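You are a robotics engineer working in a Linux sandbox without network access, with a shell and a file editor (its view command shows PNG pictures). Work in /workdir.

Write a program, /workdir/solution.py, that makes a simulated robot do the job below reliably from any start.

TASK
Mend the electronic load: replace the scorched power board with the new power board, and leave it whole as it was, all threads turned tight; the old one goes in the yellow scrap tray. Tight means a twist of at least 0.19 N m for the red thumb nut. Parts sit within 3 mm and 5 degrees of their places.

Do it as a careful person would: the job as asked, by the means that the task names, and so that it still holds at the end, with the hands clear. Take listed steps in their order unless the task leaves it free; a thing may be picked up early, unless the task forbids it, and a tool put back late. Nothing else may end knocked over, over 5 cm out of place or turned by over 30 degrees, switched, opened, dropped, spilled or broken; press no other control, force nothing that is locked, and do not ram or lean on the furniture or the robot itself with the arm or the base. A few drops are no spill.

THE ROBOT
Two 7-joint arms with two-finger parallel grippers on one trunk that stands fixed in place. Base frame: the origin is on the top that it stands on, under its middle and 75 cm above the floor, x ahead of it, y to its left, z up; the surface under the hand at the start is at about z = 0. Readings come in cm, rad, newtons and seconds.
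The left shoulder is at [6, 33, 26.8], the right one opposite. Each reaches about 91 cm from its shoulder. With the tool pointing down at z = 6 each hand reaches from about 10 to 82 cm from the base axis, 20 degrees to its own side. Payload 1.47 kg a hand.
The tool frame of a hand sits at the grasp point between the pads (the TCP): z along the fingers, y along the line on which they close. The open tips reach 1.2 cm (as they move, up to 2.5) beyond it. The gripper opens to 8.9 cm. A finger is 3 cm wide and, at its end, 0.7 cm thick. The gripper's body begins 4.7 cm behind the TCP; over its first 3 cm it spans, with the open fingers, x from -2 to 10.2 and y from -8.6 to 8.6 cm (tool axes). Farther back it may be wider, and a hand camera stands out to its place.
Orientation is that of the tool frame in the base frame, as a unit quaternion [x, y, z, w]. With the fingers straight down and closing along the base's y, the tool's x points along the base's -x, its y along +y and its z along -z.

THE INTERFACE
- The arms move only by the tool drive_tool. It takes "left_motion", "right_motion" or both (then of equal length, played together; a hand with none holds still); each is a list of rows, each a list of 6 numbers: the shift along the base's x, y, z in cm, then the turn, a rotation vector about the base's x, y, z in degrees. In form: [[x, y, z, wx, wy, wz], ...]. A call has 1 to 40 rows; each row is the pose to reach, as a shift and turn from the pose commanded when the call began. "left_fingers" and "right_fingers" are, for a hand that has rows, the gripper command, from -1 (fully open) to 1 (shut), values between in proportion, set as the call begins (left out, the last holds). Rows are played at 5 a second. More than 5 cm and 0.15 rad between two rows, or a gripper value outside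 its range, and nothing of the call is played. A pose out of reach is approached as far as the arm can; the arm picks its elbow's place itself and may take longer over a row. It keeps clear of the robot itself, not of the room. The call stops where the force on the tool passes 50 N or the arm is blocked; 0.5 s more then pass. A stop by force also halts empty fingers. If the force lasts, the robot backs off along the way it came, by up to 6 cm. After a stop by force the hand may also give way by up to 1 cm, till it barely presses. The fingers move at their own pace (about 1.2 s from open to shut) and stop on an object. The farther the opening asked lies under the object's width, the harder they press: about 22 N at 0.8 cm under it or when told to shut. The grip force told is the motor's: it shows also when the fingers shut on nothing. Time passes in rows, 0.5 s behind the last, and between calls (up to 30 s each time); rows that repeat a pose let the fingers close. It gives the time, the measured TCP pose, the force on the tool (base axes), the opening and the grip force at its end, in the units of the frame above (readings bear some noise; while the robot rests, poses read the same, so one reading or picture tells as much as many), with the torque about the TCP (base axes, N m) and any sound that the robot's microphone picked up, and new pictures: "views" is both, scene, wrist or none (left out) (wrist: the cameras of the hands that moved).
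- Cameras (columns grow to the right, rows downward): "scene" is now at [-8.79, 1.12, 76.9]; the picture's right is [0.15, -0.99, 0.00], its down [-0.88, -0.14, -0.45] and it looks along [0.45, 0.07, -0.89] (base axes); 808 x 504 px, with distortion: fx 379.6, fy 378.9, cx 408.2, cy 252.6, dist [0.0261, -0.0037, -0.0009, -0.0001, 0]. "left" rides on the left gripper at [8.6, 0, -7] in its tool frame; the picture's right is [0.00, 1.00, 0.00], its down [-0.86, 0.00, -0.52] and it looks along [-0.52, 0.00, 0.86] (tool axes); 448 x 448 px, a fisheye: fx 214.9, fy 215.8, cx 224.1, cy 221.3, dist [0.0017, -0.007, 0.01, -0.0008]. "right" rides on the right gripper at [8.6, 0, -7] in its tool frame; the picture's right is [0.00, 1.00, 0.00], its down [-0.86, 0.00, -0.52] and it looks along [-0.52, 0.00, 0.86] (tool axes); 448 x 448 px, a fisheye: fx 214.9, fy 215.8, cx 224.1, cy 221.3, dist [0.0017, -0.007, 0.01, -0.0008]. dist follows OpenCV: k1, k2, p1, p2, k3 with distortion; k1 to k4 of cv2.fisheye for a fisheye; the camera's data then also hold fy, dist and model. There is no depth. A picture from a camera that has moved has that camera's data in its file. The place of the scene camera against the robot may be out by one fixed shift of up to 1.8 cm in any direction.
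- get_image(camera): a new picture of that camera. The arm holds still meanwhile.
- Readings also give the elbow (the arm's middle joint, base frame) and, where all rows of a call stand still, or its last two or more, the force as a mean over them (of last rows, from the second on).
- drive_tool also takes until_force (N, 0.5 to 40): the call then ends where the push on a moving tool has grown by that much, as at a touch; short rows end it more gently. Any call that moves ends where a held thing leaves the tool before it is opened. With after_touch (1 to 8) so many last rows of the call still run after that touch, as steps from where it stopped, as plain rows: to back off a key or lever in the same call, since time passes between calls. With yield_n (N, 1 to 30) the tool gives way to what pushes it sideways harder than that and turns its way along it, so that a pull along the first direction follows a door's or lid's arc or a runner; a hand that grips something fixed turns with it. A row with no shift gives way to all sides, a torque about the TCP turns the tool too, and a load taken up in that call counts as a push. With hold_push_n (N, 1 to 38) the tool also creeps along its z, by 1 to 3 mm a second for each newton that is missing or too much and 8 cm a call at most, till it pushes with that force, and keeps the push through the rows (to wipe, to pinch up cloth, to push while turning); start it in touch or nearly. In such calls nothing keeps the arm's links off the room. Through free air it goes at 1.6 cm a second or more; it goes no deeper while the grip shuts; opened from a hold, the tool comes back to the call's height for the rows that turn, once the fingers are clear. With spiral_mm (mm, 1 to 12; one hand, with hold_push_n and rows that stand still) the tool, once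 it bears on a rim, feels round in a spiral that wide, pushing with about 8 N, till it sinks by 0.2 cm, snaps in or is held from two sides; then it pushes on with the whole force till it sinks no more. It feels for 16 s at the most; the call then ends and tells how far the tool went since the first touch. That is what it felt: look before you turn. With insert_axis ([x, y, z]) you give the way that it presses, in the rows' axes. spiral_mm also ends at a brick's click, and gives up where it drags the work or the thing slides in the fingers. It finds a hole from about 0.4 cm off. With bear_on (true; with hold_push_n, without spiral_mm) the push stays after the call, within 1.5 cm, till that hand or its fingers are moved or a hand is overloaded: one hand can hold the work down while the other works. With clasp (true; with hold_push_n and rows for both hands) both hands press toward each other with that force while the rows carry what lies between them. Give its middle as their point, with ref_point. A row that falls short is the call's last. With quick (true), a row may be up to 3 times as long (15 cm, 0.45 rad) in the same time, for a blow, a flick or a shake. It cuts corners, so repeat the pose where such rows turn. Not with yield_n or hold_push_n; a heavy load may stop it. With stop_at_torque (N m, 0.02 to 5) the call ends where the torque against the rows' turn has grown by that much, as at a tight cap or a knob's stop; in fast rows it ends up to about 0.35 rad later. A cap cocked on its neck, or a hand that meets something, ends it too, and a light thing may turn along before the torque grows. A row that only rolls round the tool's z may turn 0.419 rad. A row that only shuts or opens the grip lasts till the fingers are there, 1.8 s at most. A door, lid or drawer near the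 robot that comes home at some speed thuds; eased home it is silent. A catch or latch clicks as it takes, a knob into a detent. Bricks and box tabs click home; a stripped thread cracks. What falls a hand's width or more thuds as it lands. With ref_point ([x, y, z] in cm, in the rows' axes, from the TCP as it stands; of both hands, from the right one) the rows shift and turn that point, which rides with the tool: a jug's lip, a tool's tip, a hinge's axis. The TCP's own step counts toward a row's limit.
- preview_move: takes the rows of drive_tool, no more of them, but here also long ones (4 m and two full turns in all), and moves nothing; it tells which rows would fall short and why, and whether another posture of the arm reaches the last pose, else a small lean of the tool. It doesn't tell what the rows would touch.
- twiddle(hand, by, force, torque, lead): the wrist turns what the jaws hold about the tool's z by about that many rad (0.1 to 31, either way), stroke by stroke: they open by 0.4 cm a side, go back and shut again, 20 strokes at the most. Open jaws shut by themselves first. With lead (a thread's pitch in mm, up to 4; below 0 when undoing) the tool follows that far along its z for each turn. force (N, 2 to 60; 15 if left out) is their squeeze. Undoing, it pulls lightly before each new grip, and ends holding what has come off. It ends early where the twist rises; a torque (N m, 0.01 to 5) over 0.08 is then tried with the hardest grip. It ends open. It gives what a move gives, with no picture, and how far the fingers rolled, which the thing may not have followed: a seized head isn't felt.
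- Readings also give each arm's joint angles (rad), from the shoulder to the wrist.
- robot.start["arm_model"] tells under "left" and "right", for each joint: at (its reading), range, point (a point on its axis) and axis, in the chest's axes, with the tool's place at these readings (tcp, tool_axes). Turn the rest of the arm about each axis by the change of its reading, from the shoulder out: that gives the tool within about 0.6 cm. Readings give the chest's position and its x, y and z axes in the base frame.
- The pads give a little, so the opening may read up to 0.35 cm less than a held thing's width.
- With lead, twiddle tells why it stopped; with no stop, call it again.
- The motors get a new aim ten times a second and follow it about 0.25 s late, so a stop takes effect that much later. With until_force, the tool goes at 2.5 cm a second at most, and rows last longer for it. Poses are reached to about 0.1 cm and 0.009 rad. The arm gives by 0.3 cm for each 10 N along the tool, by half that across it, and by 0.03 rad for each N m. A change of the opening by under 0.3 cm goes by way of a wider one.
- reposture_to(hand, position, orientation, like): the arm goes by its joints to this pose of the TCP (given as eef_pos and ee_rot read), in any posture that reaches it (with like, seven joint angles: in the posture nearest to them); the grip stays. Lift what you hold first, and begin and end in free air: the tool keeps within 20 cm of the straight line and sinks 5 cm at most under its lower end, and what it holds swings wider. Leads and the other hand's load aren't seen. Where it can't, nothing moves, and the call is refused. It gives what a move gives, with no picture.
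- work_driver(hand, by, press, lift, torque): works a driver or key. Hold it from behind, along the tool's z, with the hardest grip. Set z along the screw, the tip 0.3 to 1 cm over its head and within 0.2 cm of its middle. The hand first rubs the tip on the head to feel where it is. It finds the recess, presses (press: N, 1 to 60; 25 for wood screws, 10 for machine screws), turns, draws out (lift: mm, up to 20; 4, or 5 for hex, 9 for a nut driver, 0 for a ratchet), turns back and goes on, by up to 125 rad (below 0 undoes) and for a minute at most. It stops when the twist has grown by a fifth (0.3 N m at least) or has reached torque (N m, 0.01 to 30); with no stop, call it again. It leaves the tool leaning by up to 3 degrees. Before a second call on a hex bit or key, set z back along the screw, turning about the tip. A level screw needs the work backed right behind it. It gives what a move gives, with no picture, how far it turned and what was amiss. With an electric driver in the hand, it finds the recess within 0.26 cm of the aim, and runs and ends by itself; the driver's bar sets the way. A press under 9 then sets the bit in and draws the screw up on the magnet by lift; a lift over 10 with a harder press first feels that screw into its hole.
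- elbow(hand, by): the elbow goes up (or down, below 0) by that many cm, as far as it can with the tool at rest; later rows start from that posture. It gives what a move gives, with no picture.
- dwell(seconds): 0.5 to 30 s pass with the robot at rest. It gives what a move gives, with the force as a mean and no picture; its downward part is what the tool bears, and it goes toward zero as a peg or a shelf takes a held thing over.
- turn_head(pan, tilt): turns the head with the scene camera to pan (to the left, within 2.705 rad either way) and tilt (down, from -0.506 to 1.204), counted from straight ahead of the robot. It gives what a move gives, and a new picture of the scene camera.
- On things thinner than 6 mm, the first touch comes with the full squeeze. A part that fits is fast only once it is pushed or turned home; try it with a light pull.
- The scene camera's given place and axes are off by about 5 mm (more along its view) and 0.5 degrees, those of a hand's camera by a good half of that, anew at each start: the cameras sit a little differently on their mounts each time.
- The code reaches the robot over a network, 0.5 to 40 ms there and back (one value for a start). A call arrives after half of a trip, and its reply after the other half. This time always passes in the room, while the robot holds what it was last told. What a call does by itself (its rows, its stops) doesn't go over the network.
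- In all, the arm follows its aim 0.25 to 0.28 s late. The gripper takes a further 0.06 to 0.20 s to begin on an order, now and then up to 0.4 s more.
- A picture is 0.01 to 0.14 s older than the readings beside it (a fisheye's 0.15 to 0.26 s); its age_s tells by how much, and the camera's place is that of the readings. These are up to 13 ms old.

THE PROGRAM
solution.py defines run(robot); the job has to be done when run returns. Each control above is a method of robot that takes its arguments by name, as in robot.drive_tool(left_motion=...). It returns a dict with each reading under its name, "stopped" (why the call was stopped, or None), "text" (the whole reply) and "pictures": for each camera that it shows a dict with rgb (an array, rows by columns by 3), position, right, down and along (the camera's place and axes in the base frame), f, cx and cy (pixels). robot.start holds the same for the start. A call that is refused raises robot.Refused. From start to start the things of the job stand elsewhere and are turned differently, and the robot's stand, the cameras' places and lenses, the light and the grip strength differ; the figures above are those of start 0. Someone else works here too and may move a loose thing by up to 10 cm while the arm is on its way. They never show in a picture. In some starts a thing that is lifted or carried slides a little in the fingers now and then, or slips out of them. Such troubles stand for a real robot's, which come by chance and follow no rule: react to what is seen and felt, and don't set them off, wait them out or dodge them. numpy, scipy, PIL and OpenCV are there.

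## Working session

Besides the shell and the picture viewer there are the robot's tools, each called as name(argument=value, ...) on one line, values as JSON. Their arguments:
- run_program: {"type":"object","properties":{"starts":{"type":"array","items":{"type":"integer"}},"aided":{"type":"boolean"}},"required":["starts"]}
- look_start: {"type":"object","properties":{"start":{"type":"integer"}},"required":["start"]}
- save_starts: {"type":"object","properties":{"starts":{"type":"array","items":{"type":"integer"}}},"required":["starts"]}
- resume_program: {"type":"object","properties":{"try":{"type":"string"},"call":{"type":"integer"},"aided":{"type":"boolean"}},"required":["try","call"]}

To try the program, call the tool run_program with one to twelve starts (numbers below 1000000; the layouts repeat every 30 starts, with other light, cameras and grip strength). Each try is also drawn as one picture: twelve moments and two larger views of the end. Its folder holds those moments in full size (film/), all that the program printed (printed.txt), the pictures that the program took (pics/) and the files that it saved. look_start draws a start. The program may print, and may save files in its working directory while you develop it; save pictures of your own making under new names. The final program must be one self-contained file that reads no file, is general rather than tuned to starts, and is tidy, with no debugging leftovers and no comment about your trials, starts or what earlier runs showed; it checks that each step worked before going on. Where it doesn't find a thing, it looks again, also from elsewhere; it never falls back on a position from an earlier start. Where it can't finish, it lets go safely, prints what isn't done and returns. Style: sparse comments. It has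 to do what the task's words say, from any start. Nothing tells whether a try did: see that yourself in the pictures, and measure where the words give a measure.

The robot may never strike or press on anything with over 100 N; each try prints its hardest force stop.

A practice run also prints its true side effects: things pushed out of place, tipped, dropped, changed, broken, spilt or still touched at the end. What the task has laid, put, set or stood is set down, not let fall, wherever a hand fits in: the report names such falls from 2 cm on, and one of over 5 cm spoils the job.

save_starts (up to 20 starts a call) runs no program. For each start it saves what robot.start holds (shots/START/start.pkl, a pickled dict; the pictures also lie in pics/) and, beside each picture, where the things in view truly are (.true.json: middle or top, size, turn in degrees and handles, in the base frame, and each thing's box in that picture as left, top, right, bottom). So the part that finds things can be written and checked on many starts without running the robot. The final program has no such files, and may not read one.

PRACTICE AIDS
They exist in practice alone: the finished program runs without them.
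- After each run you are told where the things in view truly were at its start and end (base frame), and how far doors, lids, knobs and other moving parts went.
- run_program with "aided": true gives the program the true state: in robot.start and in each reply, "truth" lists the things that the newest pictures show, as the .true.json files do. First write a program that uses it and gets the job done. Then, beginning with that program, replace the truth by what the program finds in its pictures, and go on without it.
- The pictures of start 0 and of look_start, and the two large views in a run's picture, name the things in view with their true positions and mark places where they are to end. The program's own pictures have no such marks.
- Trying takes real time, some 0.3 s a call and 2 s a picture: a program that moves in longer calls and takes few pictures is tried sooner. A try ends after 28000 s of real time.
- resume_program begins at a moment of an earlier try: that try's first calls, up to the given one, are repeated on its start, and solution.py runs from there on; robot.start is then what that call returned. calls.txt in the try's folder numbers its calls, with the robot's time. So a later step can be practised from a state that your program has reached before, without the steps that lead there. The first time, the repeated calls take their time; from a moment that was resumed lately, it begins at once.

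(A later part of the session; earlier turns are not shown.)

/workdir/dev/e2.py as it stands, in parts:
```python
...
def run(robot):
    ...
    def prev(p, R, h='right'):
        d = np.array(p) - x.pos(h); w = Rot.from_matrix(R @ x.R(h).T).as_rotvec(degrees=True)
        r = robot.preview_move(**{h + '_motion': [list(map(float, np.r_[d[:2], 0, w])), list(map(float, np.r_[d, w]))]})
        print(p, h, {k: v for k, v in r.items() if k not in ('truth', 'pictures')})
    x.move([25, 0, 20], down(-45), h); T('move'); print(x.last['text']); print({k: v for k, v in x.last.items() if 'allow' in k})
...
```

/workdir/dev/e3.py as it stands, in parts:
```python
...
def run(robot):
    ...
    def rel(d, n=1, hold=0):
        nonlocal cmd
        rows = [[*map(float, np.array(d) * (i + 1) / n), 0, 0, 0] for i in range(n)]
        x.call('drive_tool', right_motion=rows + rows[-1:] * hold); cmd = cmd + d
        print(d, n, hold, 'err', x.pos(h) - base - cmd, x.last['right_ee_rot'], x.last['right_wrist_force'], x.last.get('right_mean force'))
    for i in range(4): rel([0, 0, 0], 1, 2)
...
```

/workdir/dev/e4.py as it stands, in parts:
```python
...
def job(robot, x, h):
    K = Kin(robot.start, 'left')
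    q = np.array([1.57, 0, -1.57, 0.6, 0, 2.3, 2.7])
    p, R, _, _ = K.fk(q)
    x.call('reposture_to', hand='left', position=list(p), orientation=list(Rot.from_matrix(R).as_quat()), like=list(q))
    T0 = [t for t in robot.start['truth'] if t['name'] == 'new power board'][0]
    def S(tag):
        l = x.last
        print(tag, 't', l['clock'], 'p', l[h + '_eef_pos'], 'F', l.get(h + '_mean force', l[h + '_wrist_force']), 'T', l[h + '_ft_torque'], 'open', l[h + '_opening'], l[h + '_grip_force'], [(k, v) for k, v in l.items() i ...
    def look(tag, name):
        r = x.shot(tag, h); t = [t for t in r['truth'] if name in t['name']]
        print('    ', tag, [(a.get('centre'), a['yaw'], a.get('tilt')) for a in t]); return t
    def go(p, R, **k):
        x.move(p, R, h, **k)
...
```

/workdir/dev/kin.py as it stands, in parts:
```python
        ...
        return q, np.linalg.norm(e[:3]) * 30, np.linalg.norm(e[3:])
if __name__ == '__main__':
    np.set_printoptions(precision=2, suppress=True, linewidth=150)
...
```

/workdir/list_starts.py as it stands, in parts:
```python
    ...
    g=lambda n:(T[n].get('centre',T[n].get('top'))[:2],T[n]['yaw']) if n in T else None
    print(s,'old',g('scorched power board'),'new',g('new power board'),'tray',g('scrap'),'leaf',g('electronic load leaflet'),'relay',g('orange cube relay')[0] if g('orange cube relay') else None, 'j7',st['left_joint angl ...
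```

```bash
cd /workdir; cat > dev/sheet.py <<'E'
import sys,pickle,cv2,numpy as np
# sheet.py run out scale cols crop idx...
sh=pickle.load(open(f'/workdir/runs/{sys.argv[1]}/shots.pkl','rb'))
if len(sys.argv)==2:
    print([(i,s[0]) for i,s in enumerate(sh)]); sys.exit()
out,sc,cols=sys.argv[2],float(sys.argv[3]),int(sys.argv[4]); c=list(map(int,sys.argv[5].split(',')))
ims=[]
for i in map(int,sys.argv[6:]):
    tag,cam,r,l=sh[i]
    im=r['pictures'][cam]['rgb'][c[1]:c[3],c[0]:c[2],::-1]
    im=(255*(im/255.)**0.7).astype(np.uint8)
    im=cv2.resize(im,None,fx=sc,fy=sc,interpolation=cv2.INTER_CUBIC)
    cv2.putText(im,f'{i} {tag}',(5,15),0,0.5,(0,255,255),1); ims.append(im)
while len(ims)%cols: ims.append(np.zeros_like(ims[0]))
cv2.imwrite('/workdir/v/'+out,np.vstack([np.hstack(ims[i:i+cols]) for i in range(0,len(ims),cols)]))
E
python3 dev/sheet.py 007_start26
```

```text
[(0, 'cal'), (1, 'cal'), (2, 'cal'), (3, 'scene'), (4, 'pre nut'), (5, 'free'), (6, 'held nut'), (7, 'carried nut'), (8, 'laid nut'), (9, 'pre nut'), (10, 'free'), (11, 'held nut'), (12, 'carried nut'), (13, 'laid nut'), (14, 'pre fan'), (15, 'grip fan'), (16, 'lift fan'), (17, 'carried fan'), (18, 'laid fan'), (19, 'pre spacer'), (20, 'grip spacer'), (21, 'lift spacer'), (22, 'carried spacer'), (23, 'laid spacer'), (24, 'pre spacer'), (25, 'grip spacer'), (26, 'lift spacer'), (27, 'carried spacer'), (28, 'laid spacer'), (29, 'pre sink'), (30, 'grip sink'), (31, 'lift sink'), (32, 'carried sink'), (33, 'laid sink'), (34, 'bare'), (35, 'bare'), (36, 'bare'), (37, 'pre scorched'), (38, 'grip scorched'), (39, 'lift scorched'), (40, 'carried scorched'), (41, 'laid scorched'), (42, 'empty'), (43, 'empty'), (44, 'empty'), (45, 'new'), (46, 'new'), (47, 'pre new'), (48, 'grip new'), (49, 'lift new'), (50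, 'above new'), (51, 'fit new'), (52, 'fitted new'), (53, 'pre sink'), (54, 'grip sink'), (55, 'lift sink'), (56, 'above sink'), (57, 'fit sink'), (58, 'fitted sink'), (59, 'pre spacer'), (60, 'grip spacer'), (61, 'lift spacer'), (62, 'above spacer'), (63, 'fit spacer'), (64, 'fitted spacer'), (65, 'pre spacer'), (66, 'grip spacer'), (67, 'lift spacer'), (68, 'above spacer'), (69, 'fit spacer'), (70, 'fitted spacer'), (71, 'pre fan'), (72, 'grip fan'), (73, 'lift fan'), (74, 'above fan'), (75, 'fit fan'), (76, 'fitted fan'), (77, 'pre nut'), (78, 'grip nut'), (79, 'lift nut'), (80, 'above nut'), (81, 'touch nut'), (82, 'in'), (83, 'in'), (84, 'in'), (85, 'in'), (86, 'tight'), (87, 'pre nut'), (88, 'grip nut'), (89, 'lift nut'), (90, 'above nut'), (91, 'touch nut'), (92, 'in'), (93, 'in'), (94, 'in'), (95, 'in'), (96, 'tight'), (97, 'end')]
```

```bash
cd /workdir; python3 dev/sheet.py 007_start26 a.png 1.75 3 75,110,375,380 6 8 14 16 18 21 23 29 31 33 36 39
```

```text
(no output)
```

View /workdir/v/a.png

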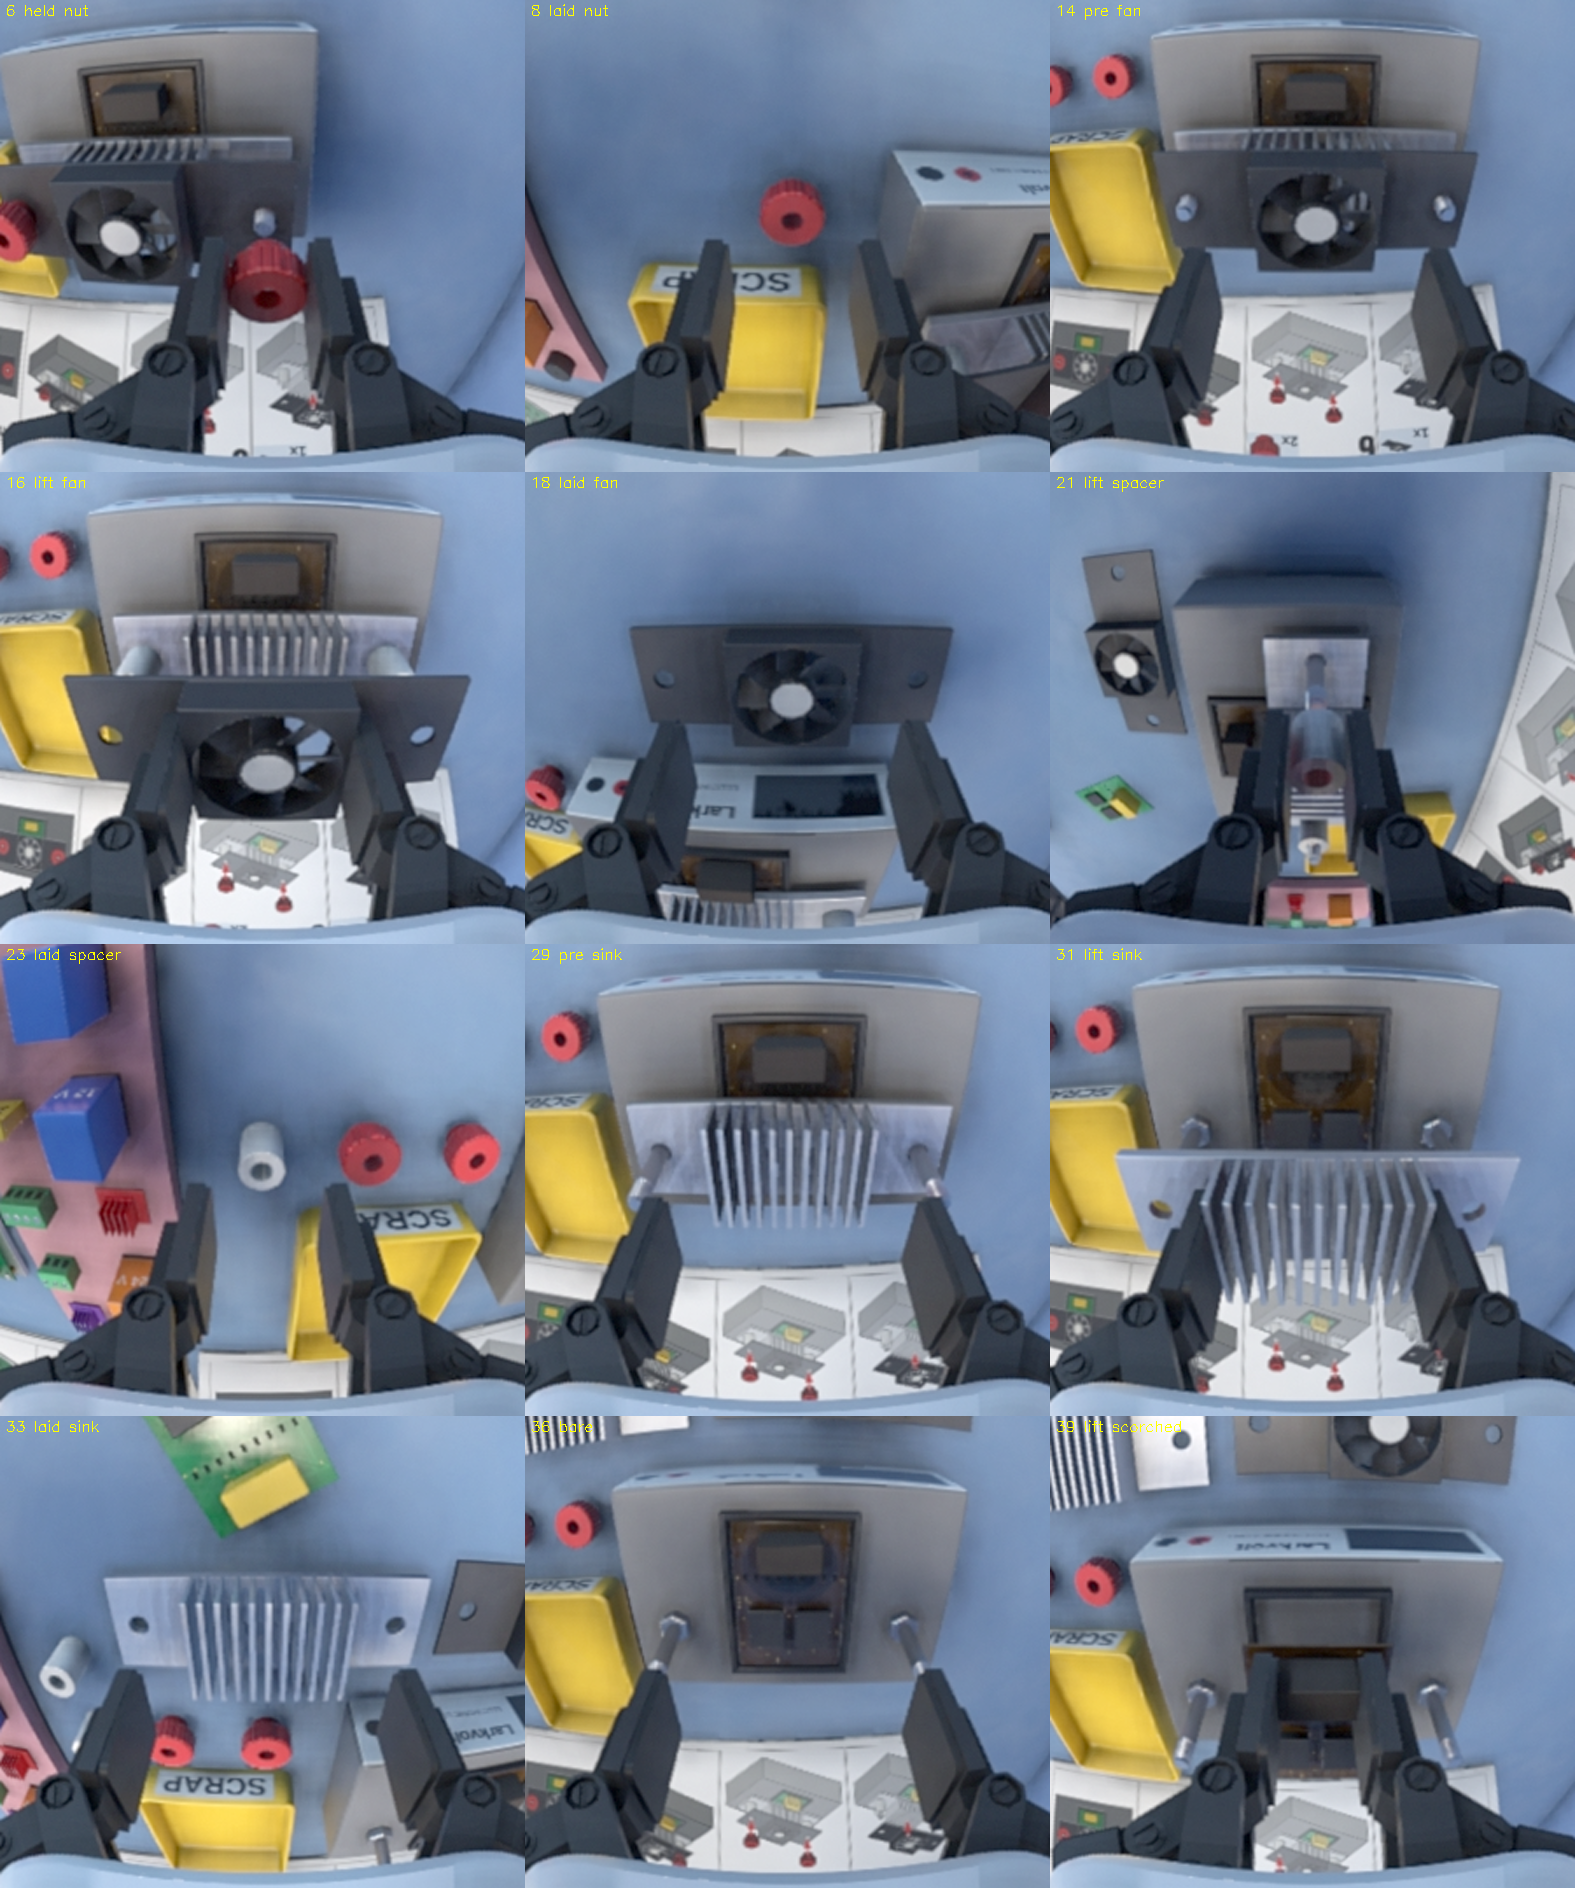

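```bash
cd /workdir; python3 dev/sheet.py 007_start26 a.png 1.75 3 75,110,375,380 41 44 47 49 50 52 62 68 74 80 81 97
```

```text
(no output)
```

View /workdir/v/a.png

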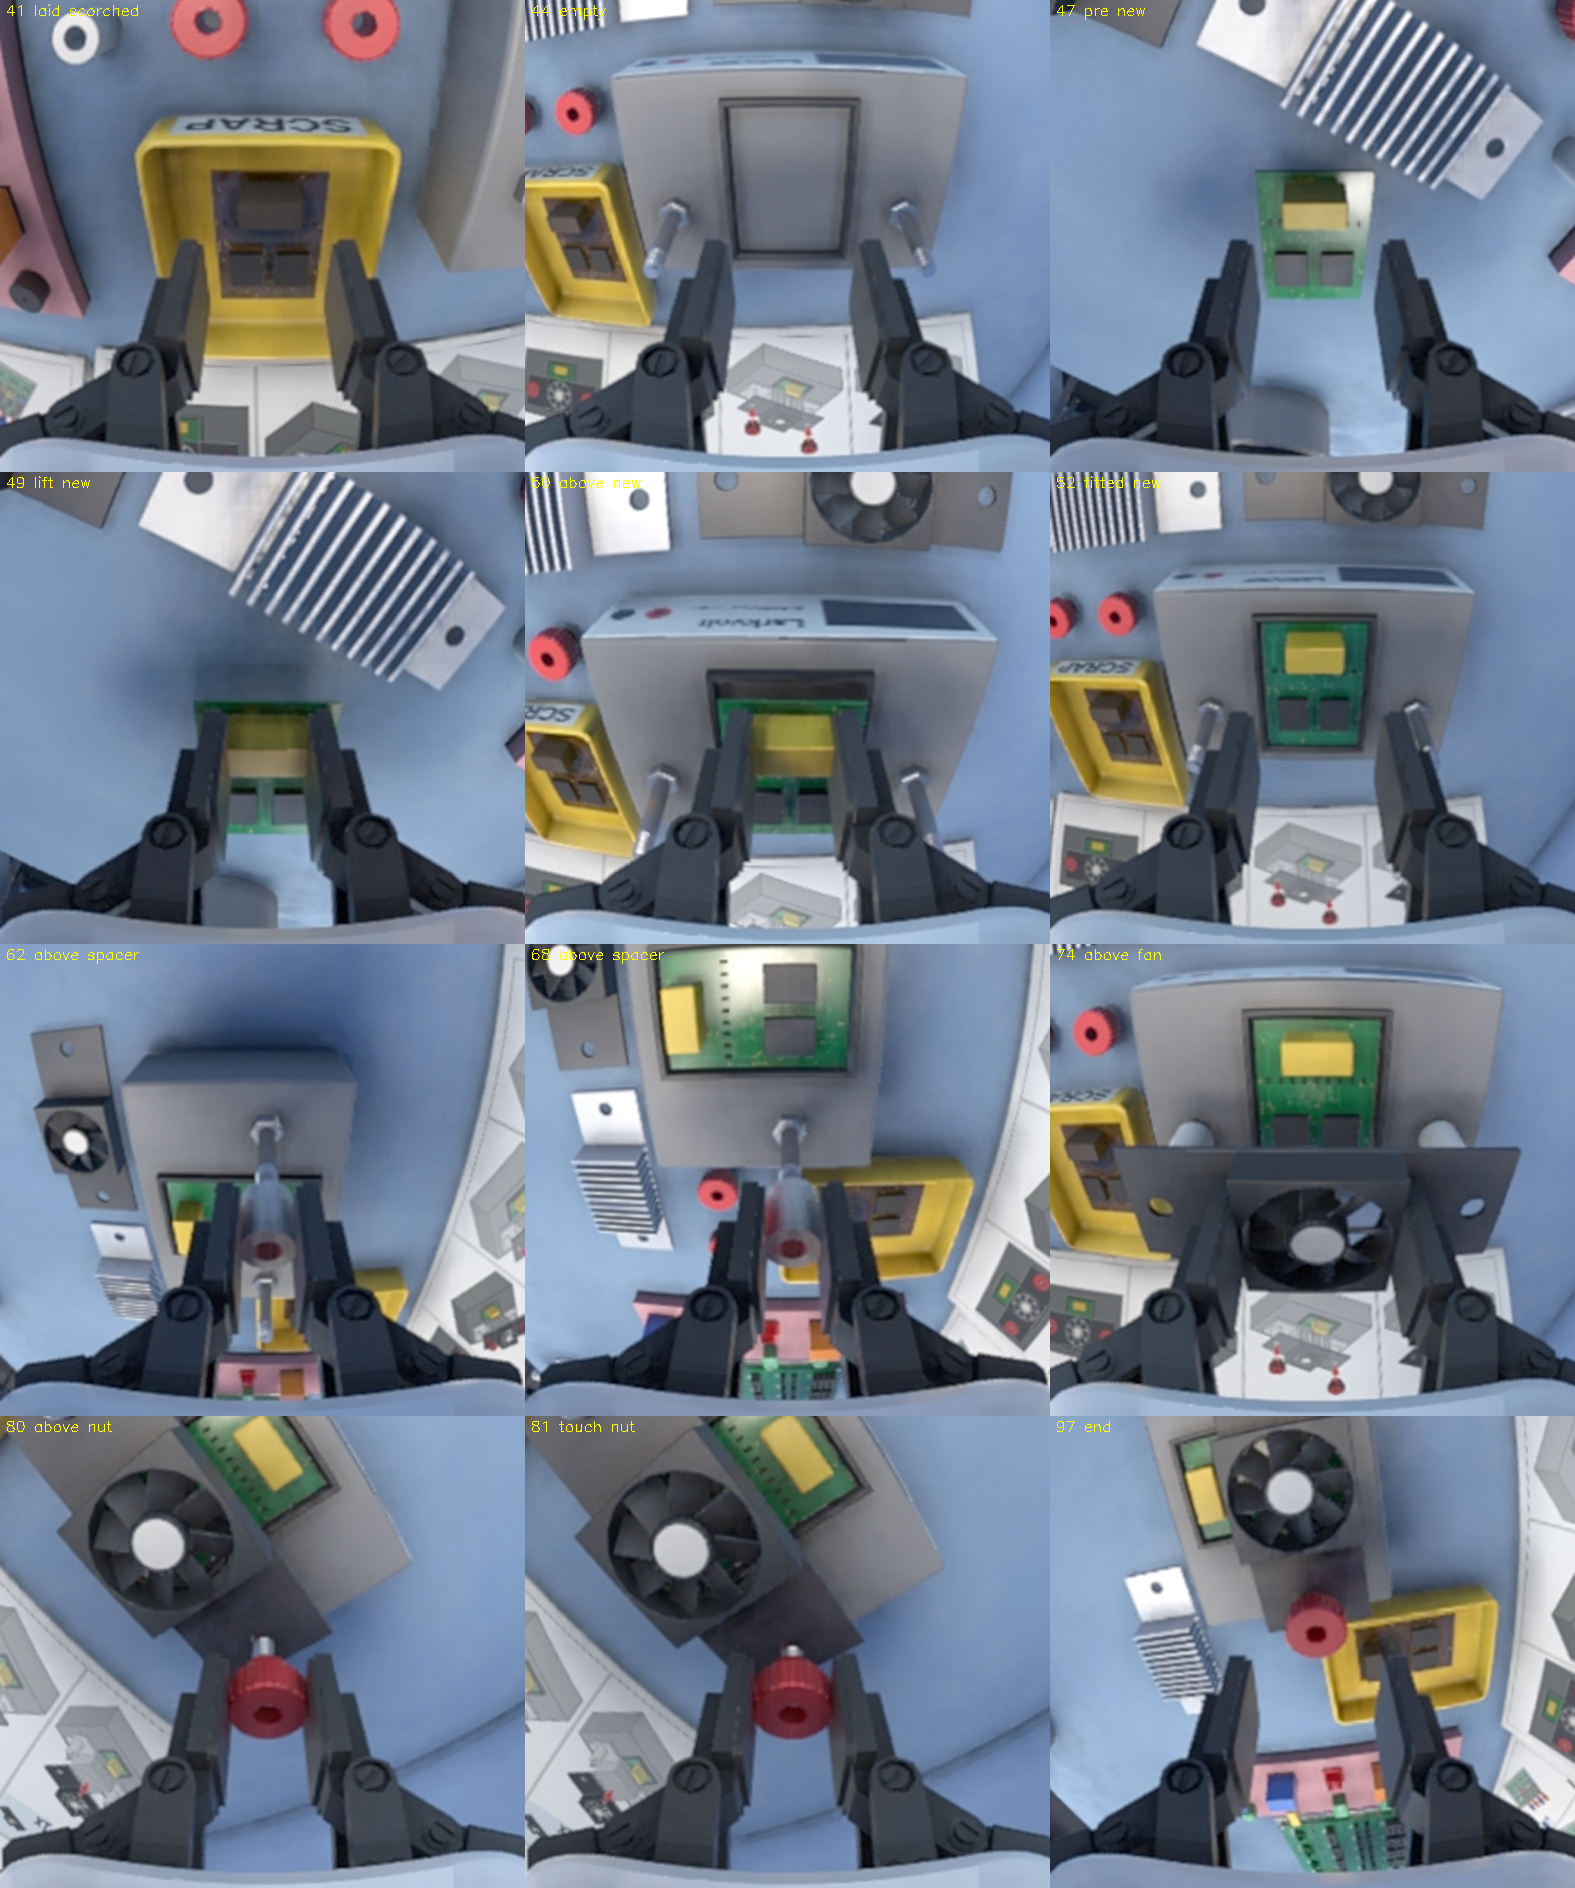

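```bash
cd /workdir/dev && cat > vis0.py <<'E'
import math
import numpy as np, cv2
from scipy.spatial.transform import Rotation as Rot
from scipy.optimize import least_squares

def pose(p=(0, 0, 0), R=None):
    T = np.eye(4); T[:3, 3] = p
    if R is not None: T[:3, :3] = R
    return T
def apply(T, P): return np.asarray(P, float) @ T[:3, :3].T + T[:3, 3]
def twist(v): return pose(v[:3], Rot.from_rotvec(v[3:6]).as_matrix())
def rz(d): return Rot.from_euler('z', d, degrees=True).as_matrix()
inv = np.linalg.inv

class View:
    def __init__(s, pic, tool=None, opening=None):
        s.rgb = pic['rgb']; s.k = np.array(pic['dist'], float); s.fish = pic['model'] == 'fisheye'
        s.f = np.array([pic['f'], pic['fy']]); s.c = np.array([pic['cx'], pic['cy']])
        R = Rot.from_matrix(np.array([pic['right'], pic['down'], pic['along']]).T).as_matrix()
        s.told = pose(pic['position'], R); s.T = s.told.copy(); s.tool = tool; s.opening = opening
        s.img = cv2.GaussianBlur(np.log(s.rgb.astype(np.float32) + 25), (0, 0), 0.6)
    def project(s, P, T=None):
        T = s.T if T is None else T
        Q = (P - T[:3, 3]) @ T[:3, :3]
        r = np.hypot(Q[..., 0], Q[..., 1]) + 1e-12
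        th = np.arctan2(r, Q[..., 2]); t2 = th * th; k = s.k
        d = th * (1 + t2 * (k[0] + t2 * (k[1] + t2 * (k[2] + t2 * k[3]))))
        return Q[..., :2] * (d / r)[..., None] * s.f + s.c

def box(x0, x1, y0, y1, z0, z1): return ('box', np.array([x0, y0, z0], float), np.array([x1, y1, z1], float))
def cyl(x, y, r, z0, z1): return ('cyl', np.array([x, y], float), r, z0, z1)

def blocked(solids, P, eye, eps=0.04):
    D = eye - P; hit = np.zeros(len(P), bool)
    D = np.where(np.abs(D) < 1e-9, 1e-9, D)
    for s in solids:
        if s[0] == 'box':
            a, b = (s[1] + eps - P) / D, (s[2] - eps - P) / D
            lo, hi = np.minimum(a, b).max(1), np.maximum(a, b).min(1)
        else:
            a, b = (s[3] + eps - P[:, 2]) / D[:, 2], (s[4] - eps - P[:, 2]) / D[:, 2]
            q = P[:, :2] - s[1]; A = (D[:, :2] ** 2).sum(1); B = (q * D[:, :2]).sum(1)
            disc = B * B - A * ((q * q).sum(1) - (s[2] - eps) ** 2)
            w = np.sqrt(np.maximum(disc, 0))
            lo = np.maximum(np.minimum(a, b), (-B - w) / A); hi = np.minimum(np.maximum(a, b), (-B + w) / A)
        hit |= (hi > np.maximum(lo, 0)) & (lo < 1)
    return hit

def tip(w): return 2.53 - 1.28 * (w / 8.87) ** 2.9
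def hand_solids(w):
    e, h = tip(w), w / 2; out = [box(-3, 4.2, -7, 7, -14, -4.6)]
    for x, y0, y1, z0, z1 in ((1.6, h - .08, h + .9, e - 6, e + .1), (1.6, h + .5, h + 1.5, e - 6, e - 1.2), (1.7, h + .2, h + 2.6, e - 6, e - 3.3), (1.7, 1, 8.8, -6, e - 4.8)):
        out += [box(-x, x, y0, y1, z0, z1), box(-x, x, -y1, -y0, z0, z1)]
    return out

def line(a, b, n):
    a, b = np.array(a, float), np.array(b, float); t = (np.arange(n) + 1) / (n + 1)
    return np.hstack([a + t[:, None] * (b - a), np.tile((b - a) / np.linalg.norm(b - a), (n, 1))])
def ring(x, y, z, r, n):
    a = (np.arange(n) + .5) * 2 * np.pi / n; o = np.zeros(n)
    return np.c_[x + r * np.cos(a), y + r * np.sin(a), o + z, -np.sin(a), np.cos(a), o]
def rect(x0, x1, y0, y1, z, nx, ny):
    return np.vstack([line((x0, y, z), (x1, y, z), nx) for y in (y0, y1)] + [line((x, y0, z), (x, y1, z), ny) for x in (x0, x1)])
def posts(x0, x1, y0, y1, z0, z1, n):
    return np.vstack([line((x, y, z0), (x, y, z1), n) for x in (x0, x1) for y in (y0, y1)])

def edges_near(view, uv, nrm, reach):
    t = np.arange(-reach - 1, reach + 1.01, 0.5); tan = nrm[:, ::-1] * [1, -1]; prof = 0
    for o in (-1, 0, 1):
        G = (uv[:, None] + o * tan[:, None] + t[None, :, None] * nrm[:, None]).astype(np.float32)
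        prof = prof + cv2.remap(view.img, G[..., 0], G[..., 1], cv2.INTER_CUBIC) / 3
    g = np.linalg.norm(prof[:, 2:] - prof[:, :-2], axis=2); t = t[1:-1]
    peak = (g[:, 1:-1] >= g[:, :-2]) & (g[:, 1:-1] > g[:, 2:])
    sc = np.where(peak, np.sqrt(g[:, 1:-1]) * np.exp(-0.5 * (t[1:-1] / (0.6 * reach)) ** 2), 0)
    j = sc.argmax(1) + 1; i = np.arange(len(uv))
    a, b, c = g[i, j - 1], g[i, j], g[i, j + 1]
    off = t[j] + 0.25 * (a - c) / np.minimum(a - 2 * b + c, -1e-9)
    ok = sc.max(1) > 0
    return np.where(ok, off, 0), np.where(ok, b, 0)
E
cat > dims.py <<'E'
import sys, pickle
from vis0 import *
np.set_printoptions(precision=3, suppress=True, linewidth=170)
D0 = dict(bx=5.5, by=8.0, bz=4.6, fox=4.2, foy=2.9, fix=3.9, fiy=2.6, fz=5.0, sr=0.33, sz=9.2,
  px=2.3, py=6.8, pz=0.3, hx=2.5, hz=1.8, hub=0.72, hubz=1.75, fring=2.35, fhole=0.43,
  nr=1.3, nz0=0.8, nh=0.4, nb=0.9,
  kx=2.3, ky=6.8, kz=0.5, kf=3.1, khole=0.43,
  cr=0.9, ch=0.42,
  qz=0.16, c0=-3.1, c1=-1.9, cy=1.3, cz=1.9, m0=0.4, m1=2.4, my0=0.2, my1=1.9, mz=0.6, qx=3.8, qy=2.5)
def models(d):
    g = type('D', (), d)
    M = {}
    M['load'] = (np.vstack([rect(-g.bx, g.bx, -g.by, g.by, g.bz, 14, 20), rect(-g.fox, g.fox, -g.foy, g.foy, g.fz, 10, 8), rect(-g.fix, g.fix, -g.fiy, g.fiy, g.fz, 10, 8)] + [ring(1.4, y, g.sz, g.sr, 8) for y in (-5.6, 5.6)]),
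        [box(-g.bx, g.bx, -g.by, g.by, 0, g.bz)] + [cyl(1.4, y, g.sr, 4.6, g.sz) for y in (-5.6, 5.6)])
    M['fan'] = (np.vstack([rect(-g.px, g.px, -g.py, g.py, g.pz, 8, 24), rect(-g.hx, g.hx, -g.hx, g.hx, g.hz, 8, 8), ring(0, 0, g.hubz, g.hub, 20), ring(0, 0, g.hz, g.fring, 24)] + [ring(0, y, g.pz, g.fhole, 10) for y in (-5.6, 5.6)]),
        [box(-g.px, g.px, -g.py, g.py, 0, g.pz), box(-g.hx, g.hx, -g.hx, g.hx, 0, g.hz - .1)])
    M['nut'] = (np.vstack([ring(0, 0, 2, g.nr, 28), ring(0, 0, g.nz0, g.nr, 28), ring(0, 0, 2, g.nh, 14), ring(0, 0, 0, g.nb, 20)]), [cyl(0, 0, g.nr, g.nz0, 2), cyl(0, 0, g.nb, 0, 1)])
    M['sink'] = (np.vstack([rect(-g.kx, g.kx, -g.ky, g.ky, g.kz, 8, 24)] + [ring(0, y, g.kz, g.khole, 10) for y in (-5.6, 5.6)]), [box(-g.kx, g.kx, -g.ky, g.ky, 0, g.kz), box(-g.kx, g.kx, -g.kf, g.kf, 0, 2.6)])
    M['spacer'] = (np.vstack([ring(0, 0, 2.4, g.cr, 24), ring(0, 0, 0, g.cr, 24), ring(0, 0, 2.4, g.ch, 14)]), [cyl(0, 0, g.cr, 0, 2.4)])
    M['board'] = (np.vstack([rect(-g.qx, g.qx, -g.qy, g.qy, g.qz, 14, 10), rect(g.c0, g.c1, -g.cy, g.cy, g.cz, 3, 6), rect(g.c0, g.c1, -g.cy, g.cy, g.qz, 3, 6), rect(g.m0, g.m1, g.my0, g.my1, g.mz, 4, 4), rect(g.m0, g.m1, -g.my1, -g.my0, g.mz, 4, 4)]),
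        [box(-g.qx, g.qx, -g.qy, g.qy, 0, g.qz), box(g.c0, g.c1, -g.cy, g.cy, 0, g.cz), box(g.m0, g.m1, g.my0, g.my1, 0, g.mz), box(g.m0, g.m1, -g.my1, -g.my0, 0, g.mz)])
    return M
NAME = {'electronic load': 'load', 'cooling fan': 'fan', 'red thumb nut': 'nut', 'heat sink': 'sink', 'white spacer': 'spacer', 'new power board': 'board', 'scorched power board': 'board'}
def load(run, idx=None):
    sh = pickle.load(open(f'../runs/{run}/shots.pkl', 'rb')); out = []
    for i, (tag, cam, r, l) in enumerate(sh):
        if cam != 'right' or (idx is not None and i not in idx): continue
        v = View(r['pictures'][cam], pose(l['right_eef_pos'], Rot.from_quat(l['right_ee_rot']).as_matrix()), l['right_opening'])
        v.things = [(NAME[t['name']], pose([*t['centre'][:2], t['foot_top_z'][0]], rz(t['yaw'] + 90)), t['name']) for t in r['truth'] if t['name'] in NAME]
        if not any(t[0] == 'load' for t in v.things): v.things.append(('load', pose([36, 19, 0]), 'electronic load'))
        v.tag = f'{i} {tag}'; v.run = run; out.append(v)
    return out
def visible(v, M, T, E):
    P = apply(T, E[:, :3]); eye = v.T[:3, 3]; ok = np.ones(len(P), bool)
    for S, To in [(M[n][1], t) for n, t, _ in v.things] + [(hand_solids(v.opening), v.tool)]:
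        Ti = inv(To); ok &= ~blocked(S, apply(Ti, P), apply(Ti, eye))
    uv = v.project(P)
    return ok & (np.linalg.norm(uv - v.c, axis=1) < 225) & (uv.min(1) > 6) & (uv.max(1) < 441)
def draw(v, M, sc=4, crop=(75, 110, 375, 380)):
    im = (255 * (v.rgb[..., ::-1] / 255.) ** .7).astype(np.uint8)
    im = cv2.resize(im, None, fx=sc, fy=sc, interpolation=cv2.INTER_CUBIC)
    for n, T, _ in v.things:
        E = M[n][0]; ok = visible(v, M, T, E)
        for u in v.project(apply(T, E[ok, :3])): cv2.circle(im, tuple(np.round((u + .5) * sc - .5).astype(int)), 1, (0, 255, 0), -1)
    return im[crop[1] * sc:crop[3] * sc, crop[0] * sc:crop[2] * sc]
def run(V, d, free, cal, reaches, freepose=True):
    runs = sorted({v.run for v in V}); keys = list(free)
    for reach in reaches:
        M = models(d); obs = []
        for v in V:
            v.T = v.told @ twist(cal[v.run])
            for n, T, full in v.things:
                if full.startswith('scorched'): continue
                E = M[n][0]; ok = visible(v, M, T, E)
                if ok.sum() < 5 or np.linalg.norm(T[:3, 3] - v.T[:3, 3]) > 26: continue
                P = apply(T, E[ok, :3]); uv = v.project(P); tan = v.project(P + .01 * E[ok, 3:] @ T[:3, :3].T) - uv
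                nrm = tan[:, ::-1] * [1, -1]; nrm /= np.linalg.norm(nrm, axis=1)[:, None]
                off, g = edges_near(v, uv, nrm, reach)
                obs.append((v, n, T, ok, uv + off[:, None] * nrm, nrm, np.clip(g / .15, 0, 1)))
        pk = sorted({(o[1], *np.round(o[2][:3, 3], 2)) for o in obs if o[2][2, 3] < 0.1 and o[1] != 'load'})
        def res(x):
            dd = dict(d); dd.update({k: d[k] + a for k, a in zip(keys, x)}); M = models(dd); r = []
            C = {u: twist(x[len(keys) + 6 * i:]) for i, u in enumerate(runs)}
            px = x[len(keys) + 6 * len(runs):]
            for v, n, T, ok, tgt, nrm, w in obs:
                k = (n, *np.round(T[:3, 3], 2))
                if k in pk: j = 3 * pk.index(k); T = T @ twist(np.array([px[j], px[j + 1], 0, 0, 0, px[j + 2]]))
                r.append(((v.project(apply(T, M[n][0][ok, :3]), v.told @ C[v.run]) - tgt) * nrm).sum(1) * w)
            return np.concatenate(r + [x[:len(keys)] * .5, px * .5])
        x0 = np.r_[np.zeros(len(keys)), np.concatenate([cal[u] for u in runs]), np.zeros(3 * len(pk))]
        s = least_squares(res, x0, loss='cauchy', f_scale=0.25 * reach ** .7, max_nfev=8)
        for k, a in zip(keys, s.x): d[k] += a
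        for i, u in enumerate(runs): cal[u] = s.x[len(keys) + 6 * i:][:6]
        print(reach, 'med', np.median(np.abs(s.fun[s.fun != 0])), cal)
    for v in V: v.T = v.told @ twist(cal[v.run])
if __name__ == '__main__':
    V = load('007_start26', [0, 1, 2, 4, 8, 9, 13, 14, 18, 19, 23, 24, 28, 29, 33, 34, 35, 36, 42, 43, 44, 45, 46, 47, 52, 53, 71, 77]) + load('005_start0', range(6, 14))
    cal = {v.run: np.zeros(6) for v in V}; d = dict(D0)
    run(V, d, [], cal, [8, 6, 4, 3])
    run(V, d, [k for k in d if k not in ()], cal, [4, 3, 3, 2, 2])
    print({k: round(float(a), 3) for k, a in d.items()})
    pickle.dump((d, cal), open('dims.pkl', 'wb'))
    M = models(d)
    pick = [v for v in V if v.tag.split()[0] in ('0', '14', '23', '29', '44', '47') and v.run.startswith('007')]
    ims = [draw(v, M, 3, (95, 120, 355, 320)) for v in pick]
    cv2.imwrite('../v/a.png', np.vstack([np.hstack(ims[i:i + 2]) for i in (0, 2, 4)]))
E
time python3 dims.py
```

```text
8 med 0.9336785876141893 {'007_start26': array([-0.151, -0.076,  0.146, -0.002, -0.002,  0.001]), '005_start0': array([ 0.156,  0.062,  0.019, -0.009, -0.008, -0.002])}
6 med 0.7541858411770594 {'007_start26': array([-0.173, -0.101,  0.157, -0.003, -0.002, -0.   ]), '005_start0': array([ 0.181,  0.032,  0.101, -0.013, -0.009, -0.001])}
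4 med 0.6891700631512261 {'007_start26': array([-0.171, -0.114,  0.163, -0.003, -0.002, -0.001]), '005_start0': array([ 0.19 ,  0.005,  0.135, -0.016, -0.01 , -0.001])}
3 med 0.6280548680349212 {'007_start26': array([-0.168, -0.122,  0.166, -0.003, -0.002, -0.001]), '005_start0': array([ 0.194, -0.023,  0.154, -0.018, -0.01 , -0.002])}
4 med 0.44087957414751044 {'007_start26': array([-0.168, -0.116,  0.198, -0.002, -0.002, -0.001]), '005_start0': array([ 0.187,  0.061,  0.23 , -0.013, -0.009, -0.   ])}
3 med 0.39278766339873966 {'007_start26': array([-0.175, -0.111,  0.203, -0.002, -0.002, -0.001]), '005_start0': array([ 0.195,  0.09 ,  0.238, -0.011, -0.01 ,  0.001])}
3 med 0.3875721665103952 {'007_start26': array([-0.181, -0.109,  0.202, -0.002, -0.002, -0.001]), '005_start0': array([ 0.197,  0.092,  0.237, -0.011, -0.01 ,  0.001])}
2 med 0.367392424955195 {'007_start26': array([-0.185, -0.114,  0.205, -0.002, -0.002, -0.001]), '005_start0': array([ 0.205,  0.092,  0.238, -0.011, -0.01 ,  0.001])}
2 med 0.3634254189296831 {'007_start26': array([-0.185, -0.114,  0.208, -0.002, -0.002, -0.   ]), '005_start0': array([ 0.215,  0.089,  0.242, -0.011, -0.011,  0.001])}
{'bx': 5.411, 'by': 7.969, 'bz': 4.511, 'fox': 4.285, 'foy': 2.857, 'fix': 3.993, 'fiy': 2.633, 'fz': 4.936, 'sr': 0.386, 'sz': 9.156, 'px': 2.515, 'py': 6.824, 'pz': 0.171, 'hx': 2.48, 'hz': 1.768, 'hub': 0.846, 'hubz': 1.771, 'fring': 2.292, 'fhole': 0.37, 'nr': 1.246, 'nz0': 0.847, 'nh': 0.373, 'nb': 0.751, 'kx': 2.322, 'ky': 6.813, 'kz': 0.449, 'kf': 3.1, 'khole': 0.415, 'cr': 0.912, 'ch': 0.38, 'qz': 0.07, 'c0': -3.323, 'c1': -2.025, 'cy': 1.295, 'cz': 1.828, 'm0': 0.389, 'm1': 2.454, 'my0': 0.297, 'my1': 1.9, 'mz': 0.562, 'qx': 3.805, 'qy': 2.515}
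real	1m32.428s
user	1m41.508s
sys	0m0.797s
```

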